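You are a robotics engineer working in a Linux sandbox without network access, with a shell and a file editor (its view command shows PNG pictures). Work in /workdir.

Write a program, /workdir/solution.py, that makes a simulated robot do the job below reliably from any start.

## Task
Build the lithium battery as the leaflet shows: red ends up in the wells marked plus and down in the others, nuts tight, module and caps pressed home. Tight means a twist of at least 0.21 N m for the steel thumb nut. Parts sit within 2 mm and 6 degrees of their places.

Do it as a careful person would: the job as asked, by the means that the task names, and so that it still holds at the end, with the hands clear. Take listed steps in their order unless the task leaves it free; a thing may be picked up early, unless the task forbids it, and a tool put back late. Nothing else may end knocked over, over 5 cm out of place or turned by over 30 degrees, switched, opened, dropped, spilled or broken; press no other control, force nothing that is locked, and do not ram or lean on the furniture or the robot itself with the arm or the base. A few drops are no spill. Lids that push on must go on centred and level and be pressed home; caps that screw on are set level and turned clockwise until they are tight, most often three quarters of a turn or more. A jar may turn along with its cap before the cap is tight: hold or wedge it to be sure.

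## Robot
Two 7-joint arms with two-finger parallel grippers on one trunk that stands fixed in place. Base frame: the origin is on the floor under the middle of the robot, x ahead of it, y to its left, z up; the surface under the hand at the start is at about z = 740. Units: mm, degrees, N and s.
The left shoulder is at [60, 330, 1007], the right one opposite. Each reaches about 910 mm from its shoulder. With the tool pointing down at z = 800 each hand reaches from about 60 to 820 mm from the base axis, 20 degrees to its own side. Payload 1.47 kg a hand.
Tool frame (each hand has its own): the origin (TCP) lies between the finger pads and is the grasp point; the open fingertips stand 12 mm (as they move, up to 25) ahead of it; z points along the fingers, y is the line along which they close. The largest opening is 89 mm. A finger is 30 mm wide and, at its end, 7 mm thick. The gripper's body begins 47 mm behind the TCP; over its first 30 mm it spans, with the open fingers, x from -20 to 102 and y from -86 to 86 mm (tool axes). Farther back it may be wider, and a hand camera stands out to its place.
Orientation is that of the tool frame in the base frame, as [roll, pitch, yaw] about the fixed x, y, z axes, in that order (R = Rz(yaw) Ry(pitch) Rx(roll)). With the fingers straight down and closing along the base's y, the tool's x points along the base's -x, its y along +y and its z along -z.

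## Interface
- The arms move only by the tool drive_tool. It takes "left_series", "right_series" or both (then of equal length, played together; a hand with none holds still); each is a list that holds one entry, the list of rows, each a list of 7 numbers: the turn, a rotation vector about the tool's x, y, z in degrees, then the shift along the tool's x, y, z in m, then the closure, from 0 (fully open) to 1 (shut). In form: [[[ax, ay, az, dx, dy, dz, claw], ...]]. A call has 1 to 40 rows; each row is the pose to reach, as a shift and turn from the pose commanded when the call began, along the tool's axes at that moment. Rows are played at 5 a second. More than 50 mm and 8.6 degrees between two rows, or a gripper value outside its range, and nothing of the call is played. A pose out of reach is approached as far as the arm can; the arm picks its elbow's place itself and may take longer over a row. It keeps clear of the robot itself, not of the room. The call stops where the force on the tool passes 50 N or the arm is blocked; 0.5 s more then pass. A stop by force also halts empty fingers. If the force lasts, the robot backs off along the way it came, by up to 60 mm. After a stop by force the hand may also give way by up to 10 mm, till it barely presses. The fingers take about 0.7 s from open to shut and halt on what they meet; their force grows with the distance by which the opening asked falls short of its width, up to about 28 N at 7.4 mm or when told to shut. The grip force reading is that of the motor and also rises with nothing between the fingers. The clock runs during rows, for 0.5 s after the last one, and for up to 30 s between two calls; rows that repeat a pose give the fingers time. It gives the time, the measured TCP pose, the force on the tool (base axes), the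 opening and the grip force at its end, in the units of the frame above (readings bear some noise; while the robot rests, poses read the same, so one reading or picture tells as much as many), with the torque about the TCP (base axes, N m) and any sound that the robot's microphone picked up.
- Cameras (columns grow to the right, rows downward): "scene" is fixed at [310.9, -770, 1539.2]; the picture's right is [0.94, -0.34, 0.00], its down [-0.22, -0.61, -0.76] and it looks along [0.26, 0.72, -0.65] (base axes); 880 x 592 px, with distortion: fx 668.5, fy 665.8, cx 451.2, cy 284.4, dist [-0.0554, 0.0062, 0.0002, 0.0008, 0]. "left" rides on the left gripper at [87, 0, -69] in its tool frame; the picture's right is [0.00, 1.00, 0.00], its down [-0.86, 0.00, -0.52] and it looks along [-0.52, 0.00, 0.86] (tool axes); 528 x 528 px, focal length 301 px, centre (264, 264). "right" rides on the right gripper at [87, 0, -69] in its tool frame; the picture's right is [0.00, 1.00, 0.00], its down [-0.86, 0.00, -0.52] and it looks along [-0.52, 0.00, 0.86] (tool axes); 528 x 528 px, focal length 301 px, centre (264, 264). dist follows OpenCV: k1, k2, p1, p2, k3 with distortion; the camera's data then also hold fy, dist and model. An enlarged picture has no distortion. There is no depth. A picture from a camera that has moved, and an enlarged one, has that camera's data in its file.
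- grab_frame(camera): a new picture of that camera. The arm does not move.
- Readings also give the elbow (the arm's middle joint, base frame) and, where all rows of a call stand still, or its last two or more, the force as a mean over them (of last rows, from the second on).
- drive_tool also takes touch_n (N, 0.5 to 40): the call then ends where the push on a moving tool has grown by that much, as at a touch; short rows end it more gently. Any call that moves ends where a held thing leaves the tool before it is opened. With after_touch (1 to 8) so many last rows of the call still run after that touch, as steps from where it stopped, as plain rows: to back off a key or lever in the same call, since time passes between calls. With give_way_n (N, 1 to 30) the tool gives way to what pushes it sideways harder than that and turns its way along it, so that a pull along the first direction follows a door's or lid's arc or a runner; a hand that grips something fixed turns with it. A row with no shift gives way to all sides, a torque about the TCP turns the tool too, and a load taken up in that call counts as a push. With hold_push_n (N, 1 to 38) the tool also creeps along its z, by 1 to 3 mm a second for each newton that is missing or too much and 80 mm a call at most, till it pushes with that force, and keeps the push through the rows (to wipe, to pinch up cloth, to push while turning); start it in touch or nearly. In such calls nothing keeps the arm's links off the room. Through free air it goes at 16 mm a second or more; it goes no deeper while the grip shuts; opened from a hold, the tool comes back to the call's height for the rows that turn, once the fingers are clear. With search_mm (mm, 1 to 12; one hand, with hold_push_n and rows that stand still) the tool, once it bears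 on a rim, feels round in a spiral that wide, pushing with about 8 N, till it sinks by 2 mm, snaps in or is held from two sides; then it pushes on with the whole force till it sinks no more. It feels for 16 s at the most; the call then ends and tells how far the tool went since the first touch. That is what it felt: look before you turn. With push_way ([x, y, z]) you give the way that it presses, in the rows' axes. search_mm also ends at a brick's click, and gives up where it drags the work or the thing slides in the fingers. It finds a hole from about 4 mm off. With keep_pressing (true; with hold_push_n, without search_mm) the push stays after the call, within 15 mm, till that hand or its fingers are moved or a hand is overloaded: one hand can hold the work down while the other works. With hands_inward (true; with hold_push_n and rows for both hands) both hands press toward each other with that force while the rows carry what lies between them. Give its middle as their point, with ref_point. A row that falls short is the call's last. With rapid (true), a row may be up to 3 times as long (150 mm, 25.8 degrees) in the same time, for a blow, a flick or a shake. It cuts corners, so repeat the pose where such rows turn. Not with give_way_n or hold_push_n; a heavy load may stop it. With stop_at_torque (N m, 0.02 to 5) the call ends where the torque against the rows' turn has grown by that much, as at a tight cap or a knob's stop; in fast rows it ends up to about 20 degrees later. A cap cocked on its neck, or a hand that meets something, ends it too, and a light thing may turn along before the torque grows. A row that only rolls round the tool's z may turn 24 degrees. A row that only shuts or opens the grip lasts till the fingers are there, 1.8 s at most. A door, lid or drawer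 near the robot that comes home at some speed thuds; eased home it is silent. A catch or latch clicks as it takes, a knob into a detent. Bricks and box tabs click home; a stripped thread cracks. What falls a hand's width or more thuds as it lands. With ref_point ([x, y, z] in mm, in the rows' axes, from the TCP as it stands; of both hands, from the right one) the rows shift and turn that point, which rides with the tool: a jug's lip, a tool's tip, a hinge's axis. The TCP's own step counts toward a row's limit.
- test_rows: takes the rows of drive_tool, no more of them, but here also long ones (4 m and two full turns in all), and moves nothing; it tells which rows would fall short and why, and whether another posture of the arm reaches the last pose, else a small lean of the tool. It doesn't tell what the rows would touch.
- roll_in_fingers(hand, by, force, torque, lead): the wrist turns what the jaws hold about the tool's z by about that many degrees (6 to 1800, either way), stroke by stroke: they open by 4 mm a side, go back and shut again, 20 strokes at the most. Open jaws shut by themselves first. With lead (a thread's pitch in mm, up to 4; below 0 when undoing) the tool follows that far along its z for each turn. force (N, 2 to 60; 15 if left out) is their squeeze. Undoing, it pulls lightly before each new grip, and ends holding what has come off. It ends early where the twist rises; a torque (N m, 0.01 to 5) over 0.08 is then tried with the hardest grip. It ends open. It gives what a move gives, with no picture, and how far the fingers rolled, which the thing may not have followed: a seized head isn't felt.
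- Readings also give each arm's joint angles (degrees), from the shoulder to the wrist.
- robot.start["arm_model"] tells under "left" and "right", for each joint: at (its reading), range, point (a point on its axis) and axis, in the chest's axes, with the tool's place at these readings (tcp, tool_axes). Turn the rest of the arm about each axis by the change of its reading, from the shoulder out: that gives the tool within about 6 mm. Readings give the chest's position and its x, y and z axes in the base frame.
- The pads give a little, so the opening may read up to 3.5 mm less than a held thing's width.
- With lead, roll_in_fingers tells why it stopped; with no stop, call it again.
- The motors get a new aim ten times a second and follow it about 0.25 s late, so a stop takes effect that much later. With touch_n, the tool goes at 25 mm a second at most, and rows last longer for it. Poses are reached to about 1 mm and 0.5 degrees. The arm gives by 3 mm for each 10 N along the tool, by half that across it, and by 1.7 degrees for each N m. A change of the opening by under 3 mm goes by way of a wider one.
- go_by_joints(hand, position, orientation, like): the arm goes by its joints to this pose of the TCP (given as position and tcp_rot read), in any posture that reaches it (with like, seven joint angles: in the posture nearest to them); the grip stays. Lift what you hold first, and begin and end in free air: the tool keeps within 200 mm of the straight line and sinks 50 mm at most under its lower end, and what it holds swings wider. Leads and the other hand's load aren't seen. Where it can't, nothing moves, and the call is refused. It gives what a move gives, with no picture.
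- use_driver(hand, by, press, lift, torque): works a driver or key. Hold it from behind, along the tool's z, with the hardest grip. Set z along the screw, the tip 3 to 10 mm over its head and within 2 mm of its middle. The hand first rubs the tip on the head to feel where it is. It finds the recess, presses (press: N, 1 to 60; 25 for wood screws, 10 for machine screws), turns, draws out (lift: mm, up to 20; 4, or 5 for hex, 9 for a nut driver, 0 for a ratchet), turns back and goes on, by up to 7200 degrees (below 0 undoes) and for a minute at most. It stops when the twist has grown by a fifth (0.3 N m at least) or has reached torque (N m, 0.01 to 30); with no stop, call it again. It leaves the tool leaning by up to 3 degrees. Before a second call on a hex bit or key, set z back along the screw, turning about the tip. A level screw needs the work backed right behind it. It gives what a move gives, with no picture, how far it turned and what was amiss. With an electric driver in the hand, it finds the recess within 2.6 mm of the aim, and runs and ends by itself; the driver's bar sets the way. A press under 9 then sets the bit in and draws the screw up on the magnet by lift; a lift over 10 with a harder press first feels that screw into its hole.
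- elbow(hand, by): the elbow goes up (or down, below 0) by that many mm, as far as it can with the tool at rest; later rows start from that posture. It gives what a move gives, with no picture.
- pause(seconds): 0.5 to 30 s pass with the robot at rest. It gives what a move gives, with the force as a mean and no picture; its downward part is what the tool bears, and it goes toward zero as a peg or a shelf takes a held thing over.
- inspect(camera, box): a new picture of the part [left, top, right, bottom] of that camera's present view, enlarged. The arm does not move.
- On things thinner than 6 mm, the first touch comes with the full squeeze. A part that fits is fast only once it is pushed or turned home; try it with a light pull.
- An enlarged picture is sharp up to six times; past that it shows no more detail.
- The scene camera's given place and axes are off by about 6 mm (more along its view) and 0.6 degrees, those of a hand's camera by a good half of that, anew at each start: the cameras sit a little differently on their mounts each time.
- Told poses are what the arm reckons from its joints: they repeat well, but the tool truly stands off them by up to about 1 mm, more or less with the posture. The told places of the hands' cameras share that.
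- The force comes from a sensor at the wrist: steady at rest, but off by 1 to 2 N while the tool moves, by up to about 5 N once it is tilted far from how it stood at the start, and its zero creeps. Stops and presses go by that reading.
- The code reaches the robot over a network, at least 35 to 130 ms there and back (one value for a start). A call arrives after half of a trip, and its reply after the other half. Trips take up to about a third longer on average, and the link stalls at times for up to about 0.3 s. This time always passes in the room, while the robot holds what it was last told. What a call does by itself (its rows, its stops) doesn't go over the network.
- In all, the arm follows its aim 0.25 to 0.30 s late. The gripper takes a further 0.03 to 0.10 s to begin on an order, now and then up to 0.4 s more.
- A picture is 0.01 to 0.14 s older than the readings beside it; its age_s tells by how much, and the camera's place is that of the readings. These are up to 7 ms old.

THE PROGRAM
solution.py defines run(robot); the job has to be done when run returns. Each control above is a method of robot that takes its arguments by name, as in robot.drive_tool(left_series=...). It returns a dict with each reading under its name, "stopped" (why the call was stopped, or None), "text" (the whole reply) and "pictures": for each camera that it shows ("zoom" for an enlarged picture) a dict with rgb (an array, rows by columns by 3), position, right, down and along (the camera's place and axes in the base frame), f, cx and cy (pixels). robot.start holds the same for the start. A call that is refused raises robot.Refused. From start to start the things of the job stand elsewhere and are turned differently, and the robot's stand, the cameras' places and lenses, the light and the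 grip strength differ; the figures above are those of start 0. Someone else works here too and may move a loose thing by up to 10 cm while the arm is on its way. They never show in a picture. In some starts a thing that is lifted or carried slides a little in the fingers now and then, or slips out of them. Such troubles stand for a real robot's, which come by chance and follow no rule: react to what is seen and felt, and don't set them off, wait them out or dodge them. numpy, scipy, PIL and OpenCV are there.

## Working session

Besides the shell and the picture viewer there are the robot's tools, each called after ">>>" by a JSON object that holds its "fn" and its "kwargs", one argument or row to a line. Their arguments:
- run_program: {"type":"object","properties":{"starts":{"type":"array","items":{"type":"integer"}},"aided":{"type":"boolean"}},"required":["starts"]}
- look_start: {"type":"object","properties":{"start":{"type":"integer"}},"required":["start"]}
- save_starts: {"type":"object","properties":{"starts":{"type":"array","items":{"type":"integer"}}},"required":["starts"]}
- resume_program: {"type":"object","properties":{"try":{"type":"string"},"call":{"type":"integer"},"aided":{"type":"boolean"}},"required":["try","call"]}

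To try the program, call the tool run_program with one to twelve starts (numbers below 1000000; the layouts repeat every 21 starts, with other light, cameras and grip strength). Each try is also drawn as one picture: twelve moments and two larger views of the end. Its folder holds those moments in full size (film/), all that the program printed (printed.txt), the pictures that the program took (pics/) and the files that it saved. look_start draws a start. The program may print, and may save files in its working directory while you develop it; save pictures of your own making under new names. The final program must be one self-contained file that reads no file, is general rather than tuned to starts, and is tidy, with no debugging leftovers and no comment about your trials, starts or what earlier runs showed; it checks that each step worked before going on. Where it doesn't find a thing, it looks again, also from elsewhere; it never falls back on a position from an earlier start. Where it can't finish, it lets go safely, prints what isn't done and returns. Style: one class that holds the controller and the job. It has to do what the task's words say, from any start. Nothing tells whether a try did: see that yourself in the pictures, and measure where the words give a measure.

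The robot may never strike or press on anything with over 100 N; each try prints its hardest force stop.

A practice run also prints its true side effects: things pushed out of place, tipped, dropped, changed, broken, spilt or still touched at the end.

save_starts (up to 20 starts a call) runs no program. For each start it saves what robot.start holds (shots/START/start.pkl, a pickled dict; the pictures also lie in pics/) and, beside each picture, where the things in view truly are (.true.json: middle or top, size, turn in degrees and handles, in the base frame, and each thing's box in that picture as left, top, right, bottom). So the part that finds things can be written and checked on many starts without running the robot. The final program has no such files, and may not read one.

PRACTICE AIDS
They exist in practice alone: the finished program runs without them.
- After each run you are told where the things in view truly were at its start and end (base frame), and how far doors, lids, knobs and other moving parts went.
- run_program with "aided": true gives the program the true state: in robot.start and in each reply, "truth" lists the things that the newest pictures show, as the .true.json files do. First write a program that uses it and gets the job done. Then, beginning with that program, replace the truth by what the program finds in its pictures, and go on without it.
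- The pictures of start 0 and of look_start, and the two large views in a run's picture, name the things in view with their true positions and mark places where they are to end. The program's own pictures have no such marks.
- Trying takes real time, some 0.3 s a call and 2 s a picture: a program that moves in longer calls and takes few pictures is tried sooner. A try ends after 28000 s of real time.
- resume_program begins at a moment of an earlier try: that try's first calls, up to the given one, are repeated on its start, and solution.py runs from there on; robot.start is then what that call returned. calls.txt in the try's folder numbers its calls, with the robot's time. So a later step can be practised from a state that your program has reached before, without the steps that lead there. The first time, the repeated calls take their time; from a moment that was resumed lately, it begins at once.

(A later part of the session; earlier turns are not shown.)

>>> {"fn": "run_program", "kwargs": {
  "starts": [169,170,172,173,174,177,178,179,180,181,184,187]
}}

```text
start 169: the program ran to its end; ended at 1541 s after 852 calls; force stops 0; side effects: none; picture: runs/027_start169/film.png
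truly, at the start (base frame, mm): lithium cell middle [373.0, 259.0, 786.0], turned -79.0 degrees; lithium cell middle [740.0, 147.0, 756.0], turned -90.0 degrees; lithium cell middle [415.0, 162.0, 786.0], turned 25.0 degrees; lithium cell middle [481.0, 286.0, 786.0], turned -166.0 degrees; lithium cell middle [631.0, 355.0, 775.0], turned 89.0 degrees; lithium cell middle [481.0, 162.0, 786.0], turned 51.0 degrees; lithium cell middle [573.0, 371.0, 775.0], turned -64.0 degrees; lithium cell middle [547.0, 224.0, 786.0], turned 44.0 degrees; lithium cell middle [547.0, 162.0, 786.0], turned -51.0 degrees; lithium cell middle [675.0, -41.0, 786.0], turned -177.0 degrees; lithium cell middle [613.0, 224.0, 786.0], turned -3.0 degrees; lithium cell middle [677.0, 300.0, 786.0], turned 180.0 degrees; cell divider middle [520.0, -239.0, 784.0], turned 0.0 degrees; contact lid middle [425.0, -39.0, 765.0], turned -90.0 degrees; steel thumb nut middle [405.0, -327.0, 762.0], turned -157.0 degrees; steel thumb nut middle [649.0, -282.0, 762.0], turned -146.0 degrees
truly, at the end (base frame, mm): lithium cell middle [552.0, 21.0, 795.0], turned -118.0 degrees; lithium cell middle [551.0, -139.0, 795.0], turned -124.0 degrees; lithium cell middle [552.0, -19.0, 795.0], turned -2.0 degrees; lithium cell middle [551.0, -100.0, 795.0], turned 81.0 degrees; lithium cell middle [617.0, -100.0, 795.0], turned 33.0 degrees; lithium cell middle [553.0, 61.0, 795.0], turned 31.0 degrees; lithium cell middle [552.0, -59.0, 795.0], turned 172.0 degrees; lithium cell middle [617.0, -60.0, 795.0], turned -2.0 degrees; lithium cell middle [617.0, -140.0, 795.0], turned 30.0 degrees; lithium cell middle [618.0, 60.0, 795.0], turned -173.0 degrees; lithium cell middle [618.0, 20.0, 795.0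], turned -82.0 degrees; lithium cell middle [618.0, -20.0, 795.0], turned 81.0 degrees; cell divider middle [584.0, -40.0, 793.0], turned 90.0 degrees; contact lid middle [585.0, -39.0, 836.0], turned -91.0 degrees; steel thumb nut middle [585.0, 98.0, 845.0], turned -46.0 degrees; steel thumb nut middle [583.0, -176.0, 845.0], turned 91.0 degrees
Trouble: the divider slipped out of the fingers
Trouble: the nut slipped out of the fingers

start 170: the program ran to its end; ended at 1370 s after 798 calls; force stops 0; side effects: none; picture: runs/027_start170/film.png
truly, at the start (base frame, mm): lithium cell middle [395.0, 319.0, 775.0], turned 33.0 degrees; lithium cell middle [273.0, 157.0, 775.0], turned 135.0 degrees; lithium cell middle [365.0, 112.0, 786.0], turned 25.0 degrees; lithium cell middle [431.0, 236.0, 786.0], turned -166.0 degrees; lithium cell middle [515.0, 303.0, 775.0], turned 116.0 degrees; lithium cell middle [431.0, 112.0, 786.0], turned 51.0 degrees; lithium cell middle [299.0, 245.0, 786.0], turned -116.0 degrees; lithium cell middle [497.0, 174.0, 786.0], turned 44.0 degrees; lithium cell middle [497.0, 112.0, 786.0], turned -51.0 degrees; lithium cell middle [334.0, 303.0, 775.0], turned -33.0 degrees; lithium cell middle [563.0, 174.0, 786.0], turned -3.0 degrees; lithium cell middle [648.0, 122.0, 775.0], turned -90.0 degrees; cell divider middle [470.0, -289.0, 784.0], turned 0.0 degrees; contact lid middle [375.0, -89.0, 765.0], turned -90.0 degrees; steel thumb nut middle [417.0, -461.0, 752.0], turned 163.0 degrees; steel thumb nut middle [612.0, -467.0, 751.0], turned 137.0 degrees
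truly, at the end (base frame, mm): lithium cell middle [569.0, -149.0, 795.0], turned -106.0 degrees; lithium cell middle [503.0, -189.0, 795.0], turned -139.0 degrees; lithium cell middle [502.0, -149.0, 795.0], turned -84.0 degrees; lithium cell middle [503.0, -69.0, 795.0], turned 94.0 degrees; lithium cell middle [569.0, -69.0, 795.0], turned 26.0 degrees; lithium cell middle [502.0, 11.0, 795.0], turned 36.0 degrees; lithium cell middle [503.0, -29.0, 795.0], turned 128.0 degrees; lithium cell middle [569.0, -110.0, 795.0], turned 10.0 degrees; lithium cell middle [569.0, -188.0, 795.0], turned 38.0 degrees; lithium cell middle [503.0, -109.0, 795.0], turned -137.0 degrees; lithium cell middle [568.0, -29.0, 795.0], turned -67.0 degrees; lithium cell middle [569.0, 11.0, 795.0], turned -102.0 degrees; contact lid middle [535.0, -89.0, 836.0], turned -90.0 degrees; steel thumb nut middle [535.0, -226.0, 845.0], turned -176.0 degrees; steel thumb nut middle [535.0, 48.0, 846.0], turned -6.0 degrees; balancer module middle [535.0, -89.0, 851.0], turned -90.0 degrees
Trouble: the nut is not where it was

start 172: the program ran to its end; ended at 1432 s after 824 calls; force stops 0; side effects: none; picture: runs/027_start172/film.png
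truly, at the start (base frame, mm): lithium cell middle [723.0, 149.0, 786.0], turned -103.0 degrees; lithium cell middle [540.0, 370.0, 775.0], turned 180.0 degrees; lithium cell middle [465.0, 162.0, 786.0], turned 25.0 degrees; lithium cell middle [531.0, 286.0, 786.0], turned -166.0 degrees; lithium cell middle [373.0, 134.0, 775.0], turned 80.0 degrees; lithium cell middle [531.0, 162.0, 786.0], turned 51.0 degrees; lithium cell middle [780.0, 78.0, 756.0], turned -90.0 degrees; lithium cell middle [597.0, 224.0, 786.0], turned 44.0 degrees; lithium cell middle [597.0, 162.0, 786.0], turned -51.0 degrees; lithium cell middle [728.0, 304.0, 786.0], turned -63.0 degrees; lithium cell middle [663.0, 224.0, 786.0], turned -3.0 degrees; lithium cell middle [702.0, 369.0, 775.0], turned 10.0 degrees; cell divider middle [570.0, -239.0, 784.0], turned 0.0 degrees; contact lid middle [475.0, -39.0, 765.0], turned -90.0 degrees; steel thumb nut middle [760.0, -45.0, 751.0], turned -117.0 degrees; steel thumb nut middle [410.0, -286.0, 762.0], turned 177.0 degrees
truly, at the end (base frame, mm): lithium cell middle [668.0, 61.0, 795.0], turned -106.0 degrees; lithium cell middle [602.0, -59.0, 795.0], turned 55.0 degrees; lithium cell middle [601.0, 61.0, 795.0], turned -2.0 degrees; lithium cell middle [602.0, -98.0, 795.0], turned -102.0 degrees; lithium cell middle [668.0, -98.0, 795.0], turned 122.0 degrees; lithium cell middle [668.0, -138.0, 795.0], turned 105.0 degrees; lithium cell middle [602.0, -139.0, 795.0], turned 7.0 degrees; lithium cell middle [602.0, -19.0, 795.0], turned -64.0 degrees; lithium cell middle [668.0, -58.0, 795.0], turned 87.0 degrees; lithium cell middle [668.0, -18.0, 795.0], turned -131.0 degrees; lithium cell middle [668.0, 21.0, 795.0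], turned -82.0 degrees; lithium cell middle [602.0, 21.0, 795.0], turned -103.0 degrees; cell divider middle [634.0, -39.0, 793.0], turned 90.0 degrees; contact lid middle [635.0, -39.0, 836.0], turned -90.0 degrees; steel thumb nut middle [635.0, -176.0, 845.0], turned -142.0 degrees; steel thumb nut middle [634.0, 98.0, 845.0], turned 31.0 degrees

start 173: the program ran to its end; ended at 1417 s after 806 calls; force stops 0; side effects: none; picture: runs/027_start173/film.png
truly, at the start (base frame, mm): lithium cell middle [343.0, 179.0, 786.0], turned -90.0 degrees; lithium cell middle [323.0, -26.0, 775.0], turned 126.0 degrees; lithium cell middle [415.0, 162.0, 786.0], turned 25.0 degrees; lithium cell middle [481.0, 286.0, 786.0], turned -166.0 degrees; lithium cell middle [320.0, 286.0, 775.0], turned 59.0 degrees; lithium cell middle [481.0, 162.0, 786.0], turned 51.0 degrees; lithium cell middle [490.0, 367.0, 775.0], turned -42.0 degrees; lithium cell middle [547.0, 224.0, 786.0], turned 44.0 degrees; lithium cell middle [547.0, 162.0, 786.0], turned -51.0 degrees; lithium cell middle [738.0, 70.0, 756.0], turned 89.0 degrees; lithium cell middle [613.0, 224.0, 786.0], turned -3.0 degrees; lithium cell middle [674.0, 363.0, 775.0], turned 2.0 degrees; cell divider middle [520.0, -239.0, 784.0], turned 0.0 degrees; contact lid middle [425.0, -39.0, 765.0], turned -90.0 degrees; steel thumb nut middle [465.0, -294.0, 762.0], turned 26.0 degrees; steel thumb nut middle [556.0, -416.0, 754.0], turned 179.0 degrees
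truly, at the end (base frame, mm): lithium cell middle [618.0, -99.0, 795.0], turned -111.0 degrees; lithium cell middle [552.0, 22.0, 795.0], turned 106.0 degrees; lithium cell middle [552.0, -18.0, 795.0], turned -1.0 degrees; lithium cell middle [552.0, -99.0, 795.0], turned 81.0 degrees; lithium cell middle [552.0, -58.0, 795.0], turned 9.0 degrees; lithium cell middle [618.0, -139.0, 795.0], turned 100.0 degrees; lithium cell middle [618.0, -19.0, 795.0], turned -166.0 degrees; lithium cell middle [618.0, -59.0, 795.0], turned 0.0 degrees; lithium cell middle [552.0, 62.0, 795.0], turned -85.0 degrees; lithium cell middle [552.0, -139.0, 795.0], turned 79.0 degrees; lithium cell middle [618.0, 21.0, 795.0], turned -81.0 degrees; lithium cell middle [619.0, 61.0, 795.0], turned -32.0 degrees; contact lid middle [585.0, -39.0, 836.0], turned -90.0 degrees; steel thumb nut middle [585.0, 98.0, 845.0], turned -180.0 degrees; steel thumb nut middle [585.0, -176.0, 845.0], turned -157.0 degrees; balancer module middle [585.0, -39.0, 852.0], turned -90.0 degrees

start 174: the program ran to its end; ended at 1920 s after 1273 calls; force stops 0; side effects: none; picture: runs/027_start174/film.png
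truly, at the start (base frame, mm): lithium cell middle [589.0, 331.0, 775.0], turned -7.0 degrees; lithium cell middle [551.0, 319.0, 756.0], turned 180.0 degrees; lithium cell middle [365.0, 112.0, 786.0], turned 25.0 degrees; lithium cell middle [431.0, 236.0, 786.0], turned -166.0 degrees; lithium cell middle [676.0, 111.0, 756.0], turned -91.0 degrees; lithium cell middle [431.0, 112.0, 786.0], turned 51.0 degrees; lithium cell middle [351.0, 303.0, 775.0], turned 33.0 degrees; lithium cell middle [497.0, 174.0, 786.0], turned 44.0 degrees; lithium cell middle [497.0, 112.0, 786.0], turned -51.0 degrees; lithium cell middle [446.0, 314.0, 775.0], turned 37.0 degrees; lithium cell middle [563.0, 174.0, 786.0], turned -3.0 degrees; lithium cell middle [623.0, 163.0, 786.0], turned -84.0 degrees; cell divider middle [470.0, -289.0, 784.0], turned 0.0 degrees; contact lid middle [375.0, -89.0, 765.0], turned -90.0 degrees; steel thumb nut middle [273.0, -236.0, 754.0], turned 91.0 degrees; steel thumb nut middle [625.0, -235.0, 762.0], turned -38.0 degrees
truly, at the end (base frame, mm): lithium cell middle [568.0, -69.0, 795.0], turned -108.0 degrees; lithium cell middle [502.0, -29.0, 795.0], turned 65.0 degrees; lithium cell middle [503.0, -149.0, 795.0], turned -88.0 degrees; lithium cell middle [502.0, -68.0, 795.0], turned 86.0 degrees; lithium cell middle [502.0, -188.0, 795.0], turned 108.0 degrees; lithium cell middle [568.0, -188.0, 795.0], turned 101.0 degrees; lithium cell middle [569.0, -149.0, 795.0], turned -102.0 degrees; lithium cell middle [569.0, -109.0, 795.0], turned 10.0 degrees; lithium cell middle [503.0, 11.0, 795.0], turned -97.0 degrees; lithium cell middle [503.0, -109.0, 795.0], turned 106.0 degrees; lithium cell middle [568.0, -29.0,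 795.0], turned -63.0 degrees; lithium cell middle [568.0, 11.0, 795.0], turned -140.0 degrees; cell divider middle [591.0, -222.0, 779.0], turned 45.0 degrees; contact lid middle [375.0, -89.0, 765.0], turned -90.0 degrees; steel thumb nut middle [273.0, -236.0, 754.0], turned 91.0 degrees; steel thumb nut middle [625.0, -235.0, 762.0], turned -38.0 degrees
Trouble: the cell slipped out of the fingers
Trouble: the divider slipped out of the fingers
Trouble: no divider is in sight
Trouble: no divider is in sight
Trouble: no divider is in sight
Trouble: no divider is in sight
Trouble: no divider is in sight
Trouble: no divider is in sight
Trouble: no divider is in sight
Stopped, as a step failed again and again.  Not done: divider in its place (1 x), lid in its place (1 x), nut in its place (2 x), nut run down (2 x), nut tight (3 x), module in its place (1 x), black cap in its place (1 x), red cap in its place (1 x)

start 177: the program ran to its end; ended at 1153 s after 678 calls; force stops 0; side effects: none; picture: runs/027_start177/film.png
truly, at the start (base frame, mm): lithium cell middle [374.0, 304.0, 786.0], turned -127.0 degrees; lithium cell middle [486.0, 364.0, 775.0], turned 97.0 degrees; lithium cell middle [415.0, 162.0, 786.0], turned 25.0 degrees; lithium cell middle [481.0, 286.0, 786.0], turned -166.0 degrees; lithium cell middle [704.0, 281.0, 775.0], turned 150.0 degrees; lithium cell middle [481.0, 162.0, 786.0], turned 51.0 degrees; lithium cell middle [587.0, 364.0, 775.0], turned 74.0 degrees; lithium cell middle [547.0, 224.0, 786.0], turned 44.0 degrees; lithium cell middle [547.0, 162.0, 786.0], turned -51.0 degrees; lithium cell middle [727.0, 191.0, 756.0], turned 90.0 degrees; lithium cell middle [613.0, 224.0, 786.0], turned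 -3.0 degrees; lithium cell middle [700.0, 127.0, 775.0], turned -27.0 degrees; cell divider middle [520.0, -239.0, 784.0], turned 0.0 degrees; contact lid middle [425.0, -39.0, 765.0], turned -90.0 degrees; steel thumb nut middle [382.0, -413.0, 751.0], turned -82.0 degrees; steel thumb nut middle [689.0, -237.0, 751.0], turned -117.0 degrees
truly, at the end (base frame, mm): lithium cell middle [553.0, -59.0, 795.0], turned 117.0 degrees; lithium cell middle [552.0, 21.0, 795.0], turned -42.0 degrees; lithium cell middle [552.0, -99.0, 795.0], turned -91.0 degrees; lithium cell middle [553.0, -19.0, 795.0], turned 78.0 degrees; lithium cell middle [618.0, -19.0, 795.0], turned 56.0 degrees; lithium cell middle [552.0, 61.0, 795.0], turned 40.0 degrees; lithium cell middle [618.0, -99.0, 795.0], turned -61.0 degrees; lithium cell middle [618.0, -59.0, 795.0], turned 4.0 degrees; lithium cell middle [618.0, -138.0, 795.0], turned 31.0 degrees; lithium cell middle [382.0, 539.0, 756.0], turned -36.0 degrees; lithium cell middle [619.0, 21.0, 795.0], turned -82.0 degrees; lithium cell middle [618.0, 61.0, 795.0], turned -68.0 degrees; cell divider middle [520.0, -239.0, 784.0], turned 0.0 degrees; contact lid middle [425.0, -39.0, 765.0], turned -90.0 degrees; steel thumb nut middle [382.0, -413.0, 751.0], turned -82.0 degrees; steel thumb nut middle [689.0, -237.0, 751.0], turned -117.0 degrees
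Trouble: the cell slipped out of the fingers
Trouble: no way was found to bring the cell to its place
Trouble: no way was found to bring the cell to its place
Trouble: no way was found to bring the cell to its place
Trouble: no way was found to bring the cell to its place
Trouble: no way was found to bring the cell to its place
Trouble: no way was found to bring the cell to its place
Trouble: no way was found to bring the cell to its place
Stopped, as a step failed again and again.  Not done: cell in its place (1 x), divider in its place (1 x), lid in its place (1 x), nut in its place (2 x), nut run down (2 x), nut tight (3 x), module in its place (1 x), black cap in its place (1 x), red cap in its place (1 x)

start 178: the program ran to its end; ended at 1229 s after 735 calls; force stops 0; side effects: none; picture: runs/027_start178/film.png
truly, at the start (base frame, mm): lithium cell middle [661.0, 315.0, 775.0], turned 67.0 degrees; lithium cell middle [447.0, 310.0, 775.0], turned -159.0 degrees; lithium cell middle [415.0, 112.0, 786.0], turned 25.0 degrees; lithium cell middle [481.0, 236.0, 786.0], turned -166.0 degrees; lithium cell middle [708.0, 8.0, 775.0], turned 5.0 degrees; lithium cell middle [481.0, 112.0, 786.0], turned 51.0 degrees; lithium cell middle [672.0, 233.0, 786.0], turned -122.0 degrees; lithium cell middle [547.0, 174.0, 786.0], turned 44.0 degrees; lithium cell middle [547.0, 112.0, 786.0], turned -51.0 degrees; lithium cell middle [699.0, 111.0, 775.0], turned -178.0 degrees; lithium cell middle [613.0, 174.0, 786.0], turned -3.0 degrees; lithium cell middle [319.0, 70.0, 775.0], turned 141.0 degrees; cell divider middle [520.0, -289.0, 784.0], turned 0.0 degrees; contact lid middle [425.0, -89.0, 765.0], turned -90.0 degrees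; steel thumb nut middle [371.0, -290.0, 762.0], turned 13.0 degrees; steel thumb nut middle [415.0, -442.0, 762.0], turned -65.0 degrees
truly, at the end (base frame, mm): lithium cell middle [552.0, -29.0, 795.0], turned -68.0 degrees; lithium cell middle [552.0, -189.0, 795.0], turned -167.0 degrees; lithium cell middle [618.0, -188.0, 795.0], turned 74.0 degrees; lithium cell middle [552.0, -149.0, 795.0], turned 97.0 degrees; lithium cell middle [619.0, 11.0, 795.0], turned -33.0 degrees; lithium cell middle [618.0, -28.0, 795.0], turned 103.0 degrees; lithium cell middle [552.0, -108.0, 795.0], turned 97.0 degrees; lithium cell middle [552.0, 12.0, 795.0], turned 25.0 degrees; lithium cell middle [618.0, -108.0, 795.0], turned -30.0 degrees; lithium cell middle [618.0, -149.0, 795.0], turned -133.0 degrees; lithium cell middle [552.0, -69.0, 795.0], turned -100.0 degrees; lithium cell middle [618.0, -68.0, 795.0], turned 174.0 degrees; cell divider middle [585.0, -88.0, 793.0], turned 90.0 degrees; contact lid middle [585.0, -89.0, 836.0], turned -90.0 degrees; steel thumb nut middle [585.0, -226.0, 845.0], turned 58.0 degrees; steel thumb nut middle [585.0, 48.0, 845.0], turned 99.0 degrees

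start 179: the program ran to its end; ended at 1470 s after 819 calls; force stops 0; side effects: none; picture: runs/027_start179/film.png
truly, at the start (base frame, mm): lithium cell middle [318.0, 257.0, 775.0], turned 12.0 degrees; lithium cell middle [340.0, 349.0, 775.0], turned -8.0 degrees; lithium cell middle [415.0, 162.0, 786.0], turned 25.0 degrees; lithium cell middle [481.0, 286.0, 786.0], turned -166.0 degrees; lithium cell middle [572.0, 356.0, 775.0], turned 2.0 degrees; lithium cell middle [481.0, 162.0, 786.0], turned 51.0 degrees; lithium cell middle [708.0, 154.0, 775.0], turned 50.0 degrees; lithium cell middle [547.0, 224.0, 786.0], turned 44.0 degrees; lithium cell middle [547.0, 162.0, 786.0], turned -51.0 degrees; lithium cell middle [492.0, 340.0, 775.0], turned 171.0 degrees; lithium cell middle [613.0, 224.0, 786.0], turned -3.0 degrees; lithium cell middle [320.0, 197.0, 775.0], turned 54.0 degrees; cell divider middle [520.0, -239.0, 784.0], turned 0.0 degrees; contact lid middle [425.0, -39.0, 765.0], turned -90.0 degrees; steel thumb nut middle [369.0, -363.0, 762.0], turned -106.0 degrees; steel thumb nut middle [469.0, -461.0, 751.0], turned 171.0 degrees
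truly, at the end (base frame, mm): lithium cell middle [553.0, -139.0, 795.0], turned -138.0 degrees; lithium cell middle [553.0, -59.0, 795.0], turned -124.0 degrees; lithium cell middle [553.0, -18.0, 795.0], turned 2.0 degrees; lithium cell middle [553.0, -99.0, 795.0], turned 70.0 degrees; lithium cell middle [618.0, -19.0, 795.0], turned -91.0 degrees; lithium cell middle [553.0, 62.0, 795.0], turned 31.0 degrees; lithium cell middle [619.0, 61.0, 795.0], turned 50.0 degrees; lithium cell middle [619.0, -59.0, 795.0], turned 11.0 degrees; lithium cell middle [619.0, -139.0, 795.0], turned 30.0 degrees; lithium cell middle [619.0, -99.0, 795.0], turned 29.0 degrees; lithium cell middle [619.0, 21.0, 795.0], turned -78.0 degrees; lithium cell middle [553.0, 22.0, 795.0], turned 16.0 degrees; contact lid middle [586.0, -39.0, 836.0], turned -90.0 degrees; steel thumb nut middle [585.0, -176.0, 845.0], turned -40.0 degrees; steel thumb nut middle [585.0, 98.0, 845.0], turned -40.0 degrees; balancer module middle [586.0, -39.0, 851.0], turned -90.0 degrees
Trouble: the nut is not where it was

start 180: the program ran to its end; ended at 1289 s after 769 calls; force stops 0; side effects: none; picture: runs/027_start180/film.png
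truly, at the start (base frame, mm): lithium cell middle [538.0, 372.0, 775.0], turned -75.0 degrees; lithium cell middle [360.0, 215.0, 786.0], turned -69.0 degrees; lithium cell middle [415.0, 162.0, 786.0], turned 25.0 degrees; lithium cell middle [481.0, 286.0, 786.0], turned -166.0 degrees; lithium cell middle [700.0, 102.0, 775.0], turned 40.0 degrees; lithium cell middle [481.0, 162.0, 786.0], turned 51.0 degrees; lithium cell middle [377.0, 281.0, 786.0], turned -163.0 degrees; lithium cell middle [547.0, 224.0, 786.0], turned 44.0 degrees; lithium cell middle [547.0, 162.0, 786.0], turned -51.0 degrees; lithium cell middle [597.0, 370.0, 775.0], turned 112.0 degrees; lithium cell middle [613.0, 224.0, 786.0], turned -3.0 degrees; lithium cell middle [674.0, 317.0, 786.0], turned 159.0 degrees; cell divider middle [520.0, -239.0, 784.0], turned 0.0 degrees; contact lid middle [425.0, -39.0, 765.0], turned -90.0 degrees; steel thumb nut middle [651.0, -305.0, 762.0], turned -91.0 degrees; steel thumb nut middle [499.0, -363.0, 762.0], turned -120.0 degrees
truly, at the end (base frame, mm): lithium cell middle [553.0, -59.0, 795.0], turned 161.0 degrees; lithium cell middle [553.0, 22.0, 795.0], turned -103.0 degrees; lithium cell middle [553.0, 61.0, 795.0], turned -43.0 degrees; lithium cell middle [553.0, -99.0, 795.0], turned 81.0 degrees; lithium cell middle [619.0, 61.0, 795.0], turned 51.0 degrees; lithium cell middle [618.0, -138.0, 795.0], turned 96.0 degrees; lithium cell middle [553.0, -139.0, 795.0], turned 163.0 degrees; lithium cell middle [552.0, -19.0, 795.0], turned -68.0 degrees; lithium cell middle [618.0, -59.0, 795.0], turned -70.0 degrees; lithium cell middle [619.0, -99.0, 795.0], turned 55.0 degrees; lithium cell middle [619.0, 21.0, 795.0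], turned -67.0 degrees; lithium cell middle [619.0, -19.0, 795.0], turned 76.0 degrees; contact lid middle [586.0, -39.0, 836.0], turned -90.0 degrees; steel thumb nut middle [585.0, 98.0, 846.0], turned 114.0 degrees; steel thumb nut middle [585.0, -176.0, 845.0], turned -81.0 degrees; balancer module middle [586.0, -39.0, 851.0], turned -90.0 degrees
Trouble: the nut is not where it was

start 181: the program ran to its end; ended at 1466 s after 861 calls; force stops 0; side effects: none; picture: runs/027_start181/film.png
truly, at the start (base frame, mm): lithium cell middle [473.0, 331.0, 786.0], turned 4.0 degrees; lithium cell middle [634.0, 427.0, 775.0], turned -78.0 degrees; lithium cell middle [515.0, 212.0, 786.0], turned 25.0 degrees; lithium cell middle [581.0, 336.0, 786.0], turned -166.0 degrees; lithium cell middle [571.0, 414.0, 775.0], turned 63.0 degrees; lithium cell middle [581.0, 212.0, 786.0], turned 51.0 degrees; lithium cell middle [797.0, 205.0, 775.0], turned -105.0 degrees; lithium cell middle [647.0, 212.0, 786.0], turned -51.0 degrees; lithium cell middle [776.0, 406.0, 775.0], turned -99.0 degrees; lithium cell middle [713.0, 274.0, 786.0], turned -3.0 degrees; lithium cell middle [796.0, 23.0, 775.0], turned 124.0 degrees; cell divider middle [620.0, -189.0, 784.0], turned 0.0 degrees; contact lid middle [525.0, 11.0, 765.0], turned -90.0 degrees; steel thumb nut middle [449.0, -316.0, 762.0], turned 14.0 degrees; steel thumb nut middle [628.0, -266.0, 762.0], turned 79.0 degrees; balancer module middle [697.0, -223.0, 762.0], turned -171.0 degrees
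truly, at the end (base frame, mm): lithium cell middle [717.0, -50.0, 795.0], turned 11.0 degrees; lithium cell middle [652.0, 71.0, 795.0], turned -30.0 degrees; lithium cell middle [716.0, -90.0, 795.0], turned 44.0 degrees; lithium cell middle [650.0, -49.0, 795.0], turned 159.0 degrees; lithium cell middle [651.0, -9.0, 795.0], turned -84.0 degrees; lithium cell middle [716.0, -10.0, 795.0], turned -70.0 degrees; lithium cell middle [651.0, 31.0, 795.0], turned 115.0 degrees; lithium cell middle [652.0, 110.0, 795.0], turned 9.0 degrees; lithium cell middle [650.0, -90.0, 795.0], turned -149.0 degrees; lithium cell middle [717.0, 30.0, 795.0], turned 38.0 degrees; contact lid middle [684.0, 11.0, 836.0], turned -91.0 degrees; steel thumb nut middle [685.0, 147.0, 845.0], turned -108.0 degrees; steel thumb nut middle [682.0, -127.0, 845.0], turned 143.0 degrees; balancer module middle [684.0, 11.0, 852.0], turned -91.0 degrees; red terminal cap middle [650.0, -87.0, 846.0], turned 72.0 degrees; black terminal cap middle [652.0, 109.0, 846.0], turned 54.0 degrees
Trouble: the cell does not go into its place

start 184: the program ran to its end; ended at 1190 s after 712 calls; force stops 0; side effects: none; picture: runs/027_start184/film.png
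truly, at the start (base frame, mm): lithium cell middle [573.0, 242.0, 786.0], turned 34.0 degrees; lithium cell middle [269.0, 356.0, 775.0], turned -7.0 degrees; lithium cell middle [315.0, 162.0, 786.0], turned 25.0 degrees; lithium cell middle [381.0, 286.0, 786.0], turned -166.0 degrees; lithium cell middle [384.0, 363.0, 775.0], turned -127.0 degrees; lithium cell middle [381.0, 162.0, 786.0], turned 51.0 degrees; lithium cell middle [504.0, 371.0, 775.0], turned 6.0 degrees; lithium cell middle [447.0, 224.0, 786.0], turned 44.0 degrees; lithium cell middle [447.0, 162.0, 786.0], turned -51.0 degrees; lithium cell middle [597.0, 154.0, 775.0], turned 152.0 degrees; lithium cell middle [513.0, 224.0, 786.0], turned -3.0 degrees; lithium cell middle [253.0, 170.0, 786.0], turned 5.0 degrees; cell divider middle [420.0, -239.0, 784.0], turned 0.0 degrees; contact lid middle [325.0, -39.0, 765.0], turned -90.0 degrees; steel thumb nut middle [228.0, -153.0, 751.0], turned 117.0 degrees; steel thumb nut middle [291.0, -417.0, 751.0], turned 51.0 degrees
truly, at the end (base frame, mm): lithium cell middle [518.0, -19.0, 795.0], turned -48.0 degrees; lithium cell middle [452.0, -139.0, 795.0], turned -89.0 degrees; lithium cell middle [452.0, -99.0, 795.0], turned -95.0 degrees; lithium cell middle [453.0, 61.0, 795.0], turned -151.0 degrees; lithium cell middle [452.0, 21.0, 795.0], turned 109.0 degrees; lithium cell middle [452.0, -19.0, 795.0], turned -62.0 degrees; lithium cell middle [518.0, -99.0, 795.0], turned -91.0 degrees; lithium cell middle [518.0, 22.0, 795.0], turned 84.0 degrees; lithium cell middle [518.0, -139.0, 795.0], turned -116.0 degrees; lithium cell middle [519.0, 62.0, 795.0], turned -171.0 degrees; lithium cell middle [518.0, -59.0, 795.0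], turned -70.0 degrees; lithium cell middle [452.0, -59.0, 795.0], turned -112.0 degrees; cell divider middle [485.0, -39.0, 793.0], turned -90.0 degrees; contact lid middle [485.0, -39.0, 836.0], turned -90.0 degrees; steel thumb nut middle [485.0, -176.0, 845.0], turned -180.0 degrees; steel thumb nut middle [485.0, 98.0, 846.0], turned -108.0 degrees

start 187: the program ran to its end; ended at 1460 s after 815 calls; force stops 0; side effects: none; picture: runs/027_start187/film.png
truly, at the start (base frame, mm): lithium cell middle [642.0, 370.0, 775.0], turned -14.0 degrees; lithium cell middle [499.0, 379.0, 775.0], turned -85.0 degrees; lithium cell middle [465.0, 162.0, 786.0], turned 25.0 degrees; lithium cell middle [531.0, 286.0, 786.0], turned -166.0 degrees; lithium cell middle [760.0, 35.0, 775.0], turned -53.0 degrees; lithium cell middle [531.0, 162.0, 786.0], turned 51.0 degrees; lithium cell middle [797.0, 247.0, 756.0], turned 91.0 degrees; lithium cell middle [597.0, 224.0, 786.0], turned 44.0 degrees; lithium cell middle [597.0, 162.0, 786.0], turned -51.0 degrees; lithium cell middle [421.0, 278.0, 786.0], turned 78.0 degrees; lithium cell middle [663.0, 224.0, 786.0], turned -3.0 degrees; lithium cell middle [752.0, -44.0, 775.0], turned 148.0 degrees; cell divider middle [570.0, -239.0, 784.0], turned 0.0 degrees; contact lid middle [475.0, -39.0, 765.0], turned -90.0 degrees; steel thumb nut middle [700.0, -352.0, 762.0], turned -45.0 degrees; steel thumb nut middle [613.0, -426.0, 751.0], turned 104.0 degrees
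truly, at the end (base frame, mm): lithium cell middle [602.0, 21.0, 795.0], turned -133.0 degrees; lithium cell middle [602.0, -59.0, 795.0], turned 159.0 degrees; lithium cell middle [668.0, -138.0, 795.0], turned 59.0 degrees; lithium cell middle [603.0, -99.0, 795.0], turned -101.0 degrees; lithium cell middle [668.0, 61.0, 795.0], turned -94.0 degrees; lithium cell middle [668.0, -58.0, 795.0], turned 107.0 degrees; lithium cell middle [602.0, -139.0, 795.0], turned 87.0 degrees; lithium cell middle [602.0, -19.0, 795.0], turned -64.0 degrees; lithium cell middle [602.0, 61.0, 795.0], turned 1.0 degrees; lithium cell middle [668.0, -99.0, 795.0], turned 74.0 degrees; lithium cell middle [668.0, 21.0, 795.0], turned -82.0 degrees; lithium cell middle [668.0, -19.0, 795.0], turned -155.0 degrees; contact lid middle [635.0, -39.0, 836.0], turned -90.0 degrees; steel thumb nut middle [635.0, -176.0, 845.0], turned 23.0 degrees; balancer module middle [635.0, -39.0, 851.0], turned -90.0 degrees; red terminal cap middle [602.0, -137.0, 846.0], turned -117.0 degrees
Trouble: the lid is not where it was
```

View /workdir/runs/027_start174/film.png

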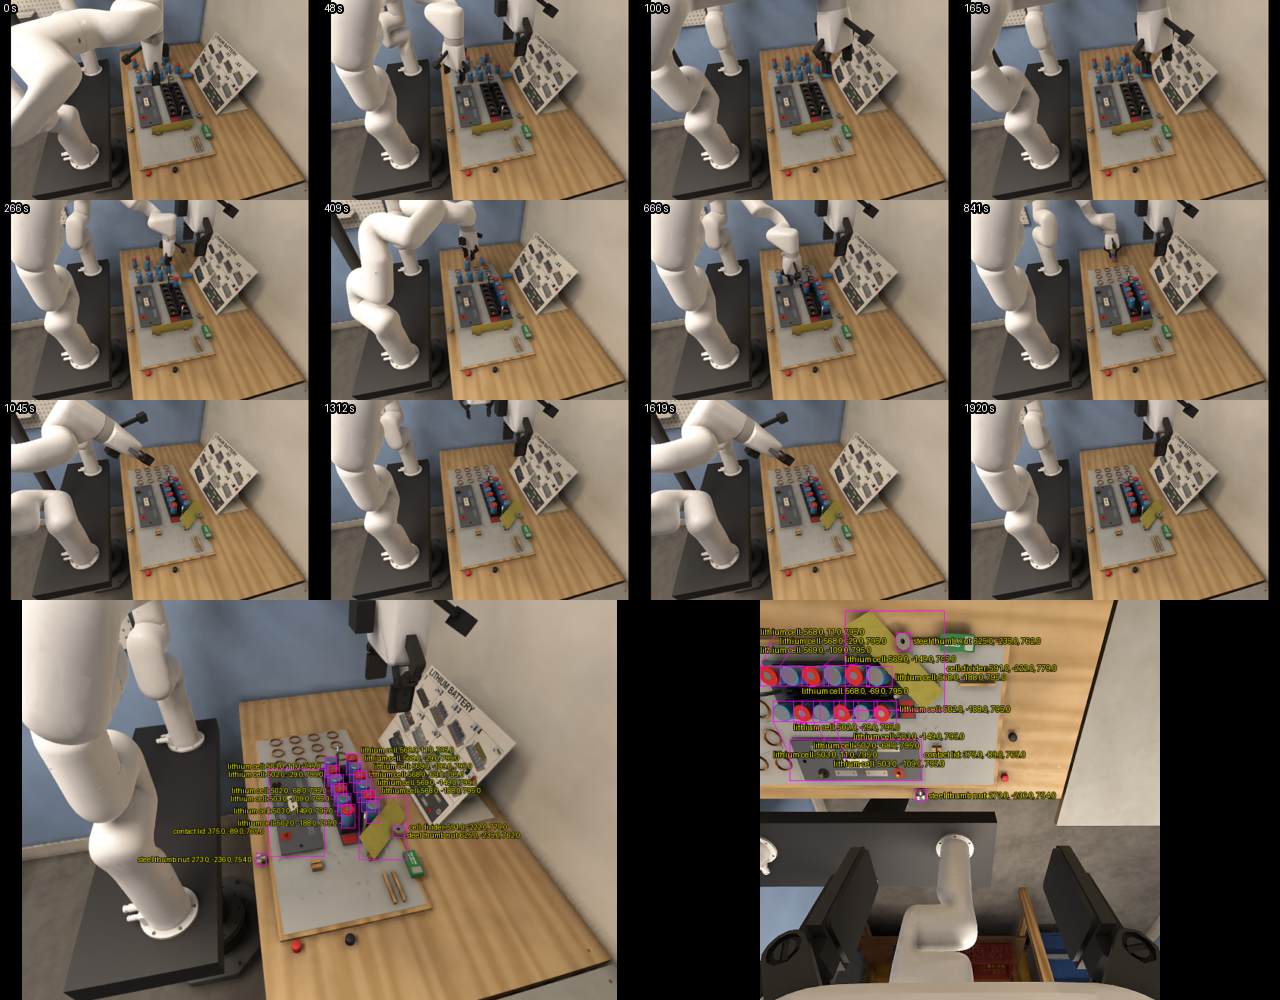

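```bash
cd /workdir/runs; for s in 174 177; do echo "#### $s"; grep -n -B7 -A3 "TROUBLE" 027_start$s/trace.txt | cut -c1-230; done; grep -c HIGH 027_*/trace.txt | tr '\n' ' '; grep -h JOINTS 027_*/trace.txt | wc -l; grep -h TWIST 027_*/trace.txt | sort | uniq -c
```

```text
#### 174
187-  #255 t474 l go_by [456.5 317.2 953.1] g41.9 F[-0.1 -0.1  0.5] Mz0.00   
188-    follow cell True q0.77 n166 d[ 0.4  1.3 -0. ] r[-0. -0.  0.] at [446.8 315.  775. ] v[257, 258]
189-  #259 t476 l drive3 [456.4 318.2 843.4] g41.9 F[-0.4  0.1  0.7] Mz-0.01   
190-    follow cell True q0.82 n83 d[-0.4 -0.  -0. ] r[0. 0. 0.] at [446.5 315.  775. ] v[261]
191-  #262 t480 l drive9 [456.5 318.4 808.7] g41.9 F[0.  0.1 0.6] Mz0.00 {'touch_n': 4}  
192-  #263 t481 l drive1 [456.5 318.4 808.8] g32.0 F[-0.2  0.   0.6] Mz0.01   
193-    WAY n37 top38 mean20  0.4s
194:  #264 drive_tool TROUBLE the cell slipped out of the fingers at [495. 250. 836.] :: 
195-!! RECOVER the cell slipped out of the fingers
196-== recover call 264 t484 done 15 MB278
197-  #265 t485 l drive1 [494.7 249.5 835.1] g12.0 F[0.1 0.  0.6] Mz0.00   
--
430-  #535 t959 r go_by [ 470.3 -290.5  955.3] g9.9 F[-0.6 -0.3 -0.4] Mz0.02   
431-    follow divider True q0.91 n108 d[-0.  -0.1 -0. ] r[ 0. -0. -0.] at [ 470.4 -289.8  784. ] v[537, 538]
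432-  #539 t962 r drive3 [ 470.2 -289.8  852.1] g9.9 F[-0.1 -0.2 -0.8] Mz0.02   
433-    follow divider True q0.92 n49 d[-0.1 -0.1  0. ] r[ 0.  0. -0.] at [ 470.3 -289.9  784. ] v[541]
434-  #542 t965 r drive8 [ 470.3 -290.3  821.4] g9.9 F[ 0.1 -0.3 -0.2] Mz0.02 {'touch_n': 4}  
435-  #543 t966 r drive1 [ 470.2 -290.3  821.6] g1.9 F[ 0.1 -0.2 -0.3] Mz0.00   
436-    WAY n29 top89 mean54  0.3s
437:  #544 drive_tool TROUBLE the divider slipped out of the fingers at [ 617. -204.  854.] :: 
438-!! RECOVER the divider slipped out of the fingers
439-== recover call 544 t971 done 24 MB368
440-  #545 t972 r drive1 [ 616.5 -204.5  854.3] g12.0 F[-0.2 -0.5 -0.6] Mz0.02   
#### 177
295-  #369 t650 l go_by [702.6 345.7 961.1] g42.5 F[ 0.3 -0.4 -0.2] Mz0.00   
296-    follow cell True q0.56 n166 d[-6.5  2.8 -0. ] r[0.  0.  1.4] at [689.  353.3 788.8] v[371, 372]
297-  #373 t653 l drive3 [696.1 349.  859.8] g42.5 F[ 0.9 -0.1 -0.5] Mz-0.01   
298-    follow cell True q0.29 n83 d[ 1.2 -0.4 -0. ] r[0.  0.  0.3] at [690.1 352.8 788.8] v[375]
299-  #376 t656 l drive8 [695.9 348.9 829.1] g42.5 F[ 0.3  0.1 -0.5] Mz0.00 {'touch_n': 4}  
300-  #377 t657 l drive1 [695.8 348.9 829.2] g31.6 F[ 0.2  0.  -0.2] Mz0.00   
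301-    WAY n51 top38 mean20  0.6s
302:  #378 drive_tool TROUBLE the cell slipped out of the fingers at [659. 301. 842.] :: 
303-!! RECOVER the cell slipped out of the fingers
304-== recover call 378 t660 done 23 MB282
305-  #379 t661 l drive1 [660.3 300.6 842.8] g12.1 F[ 0.4  0.1 -0.7] Mz-0.01   
027_start169/trace.txt:0 027_start170/trace.txt:0 027_start172/trace.txt:0 027_start173/trace.txt:0 027_start174/trace.txt:0 027_start177/trace.txt:0 027_start178/trace.txt:0 027_start179/trace.txt:1 027_start180/trace.txt:0 027_start181/trace.txt:2 027_start184/trace.txt:0 027_start187/trace.txt:0 217
      1 TWIST 0.24
      1 TWIST 0.25
      1 TWIST 0.26
      3 TWIST 0.27
      1 TWIST 0.28
      1 TWIST 0.29
      4 TWIST 0.30
      3 TWIST 0.31
      3 TWIST 0.32
      1 TWIST 0.33
      4 TWIST 0.34
      2 TWIST 0.35
      2 TWIST 0.37
      3 TWIST 0.38
```

View /workdir/runs/027_start177/film.png

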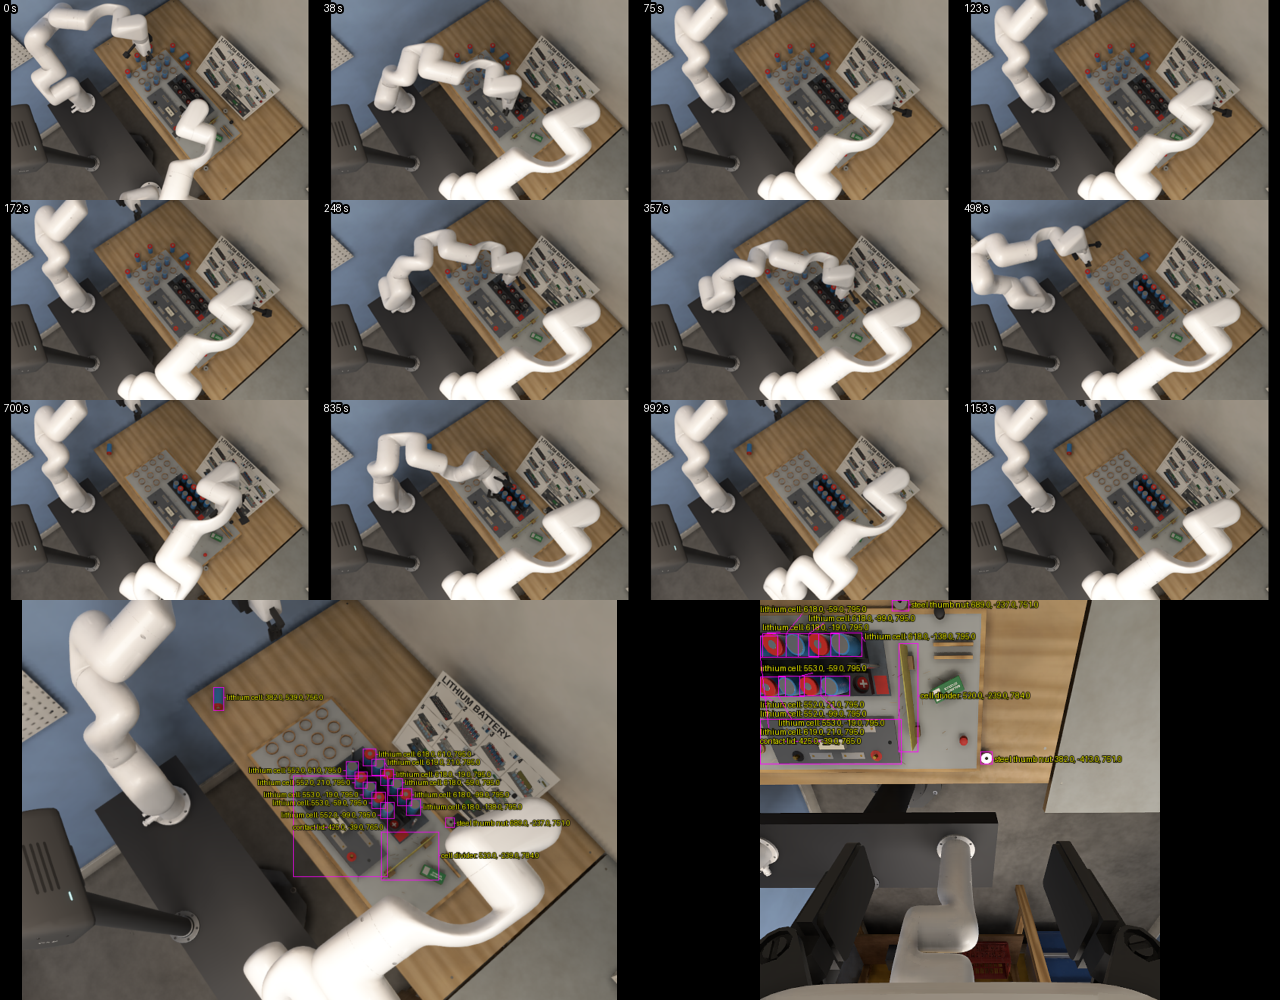

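```bash
cd /workdir/runs; for s in 169 181 170 179 180 187; do echo "#### $s"; grep -B6 -A2 "RECOVER" 027_start$s/trace.txt | cut -c1-200; done
```

```text
#### 169
  #398 t725 r drive3 [ 519.5 -240.1  851.4] g10.1 F[0.  0.7 0.4] Mz0.01   
    follow divider True q0.96 n63 d[-1.6  0.1 -0. ] r[-0.  0.  0.] at [ 518.1 -239.9  784. ] v[400]
  #401 t728 r drive8 [ 519.6 -240.1  821.1] g10.1 F[0.  1.1 0.2] Mz0.01 {'touch_n': 4}  
  #402 t729 r drive1 [ 519.5 -239.9  821.3] g1.9 F[-0.1  1.4 -0.5] Mz-0.02   
    WAY n29 top89 mean54  0.3s
  #403 drive_tool TROUBLE the divider slipped out of the fingers at [ 548. -237.  854.] :: 
!! RECOVER the divider slipped out of the fingers
== recover call 403 t732 done 24 MB283
  #404 t733 r drive1 [ 546.6 -238.3  854.4] g12.0 F[-0.5  1.  -0.2] Mz0.02   
--
  #516 t894 r drive3 [ 649.1 -283.1  807.9] g36.7 F[0.8 0.5 0.1] Mz0.03   
    follow nut True q0.95 n60 d[-0.4 -0.1  0. ] r[-0.  0.  0.] at [ 648.5 -283.2  762. ] v[518]
  #519 t898 r drive7 [ 648.7 -283.2  782.3] g36.7 F[-0.3  0.9  0.2] Mz0.03 {'touch_n': 4}  
  #520 t899 r drive1 [ 648.9 -283.1  782.8] g27.6 F[0.3 0.7 0.3] Mz0.02   
    WAY n61 top105 mean24  0.4s
  #521 drive_tool TROUBLE the nut slipped out of the fingers at [ 459. -182.  796.] :: 
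!! RECOVER the nut slipped out of the fingers
== recover call 521 t905 done 26 MB334
  #522 t906 r drive1 [ 459.2 -182.9  796. ] g12.0 F[-0.2  0.7  0. ] Mz0.02   
#### 181
  #232 t410 r drive5 [709.1 -97.1 856.8] g31.5 F[ 0.5 -0.1 -0.2] Mz0.03   
    JOINTS [  5.7  37.5  14.6  91.5   4.5  32.2 -33.3]
    LOAD cell q[0.88 0.56 0.52] d[-0.2 -0.3 -0.1] r[-0.  0.  0.] v[234, 235]
    follow holder True q0.85 n411 d[-0.2 -0.  -0. ] r[-0.   0.1 -0. ] at [684.8  10.9 751. ] v[234, 235]
  #236 t413 r drive9 [708.7 -98.3 838.7] g31.5 F[ 0.1 -0.1 -0.4] Mz0.02 {'touch_n': 4} STOP stopped in row 7 (right hand): the force on the to 
  #237 t415 r drive12 [708.5 -98.5 837.2] g31.5 F[ 0.1 -0.5 -0.1] Mz0.04 {'touch_n': 8} STOP stopped in row 5 (right hand): the force on the to 
!! RECOVER the cell does not go into its place
== recover call 237 t415 done 11 MB339
  #238 t416 r drive3 [708.1 -98.5 949. ] g31.5 F[0.4 0.  0. ] Mz0.04   
#### 170
    search nut+ v[411, 414] 2.1s: [429.6 166.6 764.5] t90 q0.45 n129
  #415 t696 l go_by [412.2 153.8 910.2] g41.9 F[ 0.4 -0.1  0. ] Mz-0.02   
  #418 t699 l go_by [383.8 230.3 893.5] g41.9 F[ 0.6 -0.3 -0.1] Mz-0.03   
  #421 t705 l go_by [430.7 195.3 910.1] g41.9 F[ 0.4  0.1 -0.1] Mz0.01   
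    search nut v[411, 414, 417] 4.0s: 
    search nut+ v[411, 414, 417] 6.3s: 
!! RECOVER the nut is not where it was
== recover call 424 t713 done 26 MB294
  #425 t719 l drive1 [430.7 195.2 910.2] g88.3 F[ 0.5  0.  -0.2] Mz0.01   
#### 179
PLAN nut right final=True cost0.3 [ 470. -461.  751.]->[586.  98. 847.] lean 0/0 w27.2 grip[ 0.  -0.  20.8] 3.3s
  #420 t704 r drive1 [ 398.2 -396.1  905.9] g36.8 F[-0.3  0.1  0.2] Mz-0.01   
  #421 t705 r go_by [ 470.5 -461.4  917. ] g36.8 F[-0.2  0.3  0.2] Mz0.01   
    follow nut True q0.93 n106 d[ 0.  -0.2  0. ] r[0. 0. 0.] at [ 470.3 -461.   751. ] v[423, 424]
  #425 t708 r drive3 [ 470.8 -460.9  796.6] g36.8 F[-0.5 -0.1  0.4] Mz0.00   
    follow nut False q0.00 n60 d[0. 0. 0.] r[0. 0. 0.] at [ 470.3 -461.   751. ] v[427]
!! RECOVER the nut is not where it was
== recover call 427 t709 done 26 MB283
  #428 t710 r drive3 [ 469.9 -460.6  908.4] g36.8 F[-0.3 -0.2 -0.3] Mz0.00   
#### 180
PLAN nut right final=True cost0.1 [ 499. -363.  762.]->[ 585. -176.  847.] lean 0/0 w27.2 grip[ 0.  -0.  20.8] 1.5s
  #462 t787 r drive1 [585.1  99.2 919.3] g37.2 F[ 0.3 -0.3  0.2] Mz-0.03   
  #463 t790 r go_by [ 498.8 -363.4  916.7] g37.2 F[ 0.3 -0.3  0.5] Mz-0.02   
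    follow nut True q0.95 n106 d[0.2 0.3 0. ] r[ 0.  0. -0.] at [ 499.3 -362.8  762. ] v[465, 466]
  #467 t792 r drive3 [ 499.4 -363.1  807.8] g37.2 F[ 0.6 -0.3  0.5] Mz-0.01   
    follow nut False q0.00 n53 d[0. 0. 0.] r[0. 0. 0.] at [ 499.3 -362.8  762. ] v[469]
!! RECOVER the nut is not where it was
== recover call 469 t794 done 28 MB283
  #470 t795 r drive3 [ 498.9 -363.1  909.1] g37.2 F[ 0.2 -0.2  0.4] Mz-0.02   
#### 187
PLAN lid right final=True cost0.2 [475. -39. 751.]->[636. -38. 822.] lean 0/0 w60 grip[ 0.   0.  35.8] 0.3s
  #410 t703 r drive1 [670.1 -31.3 969.8] g70.0 F[ 0.3  0.4 -0.8] Mz0.00   
  #411 t705 r go_by [474.9 -38.9 921.2] g70.0 F[ 0.2  0.1 -0.1] Mz0.03   
    follow lid True q0.95 n864 d[ 0.3  0.4 -0. ] r[0. 0. 0.] at [475.7 -38.4 750.9] v[413, 414]
  #415 t707 r drive3 [475.3 -38.7 806.9] g70.0 F[-0.5  0.7  0.3] Mz0.01   
    follow lid False q0.05 n285 d[0. 0. 0.] r[0. 0. 0.] at [475.7 -38.4 750.9] v[417]
!! RECOVER the lid is not where it was
== recover call 417 t708 done 25 MB330
  #418 t710 r drive3 [474.5 -39.1 903.4] g70.0 F[ 0.2 -0.1 -0.2] Mz0.01   
```

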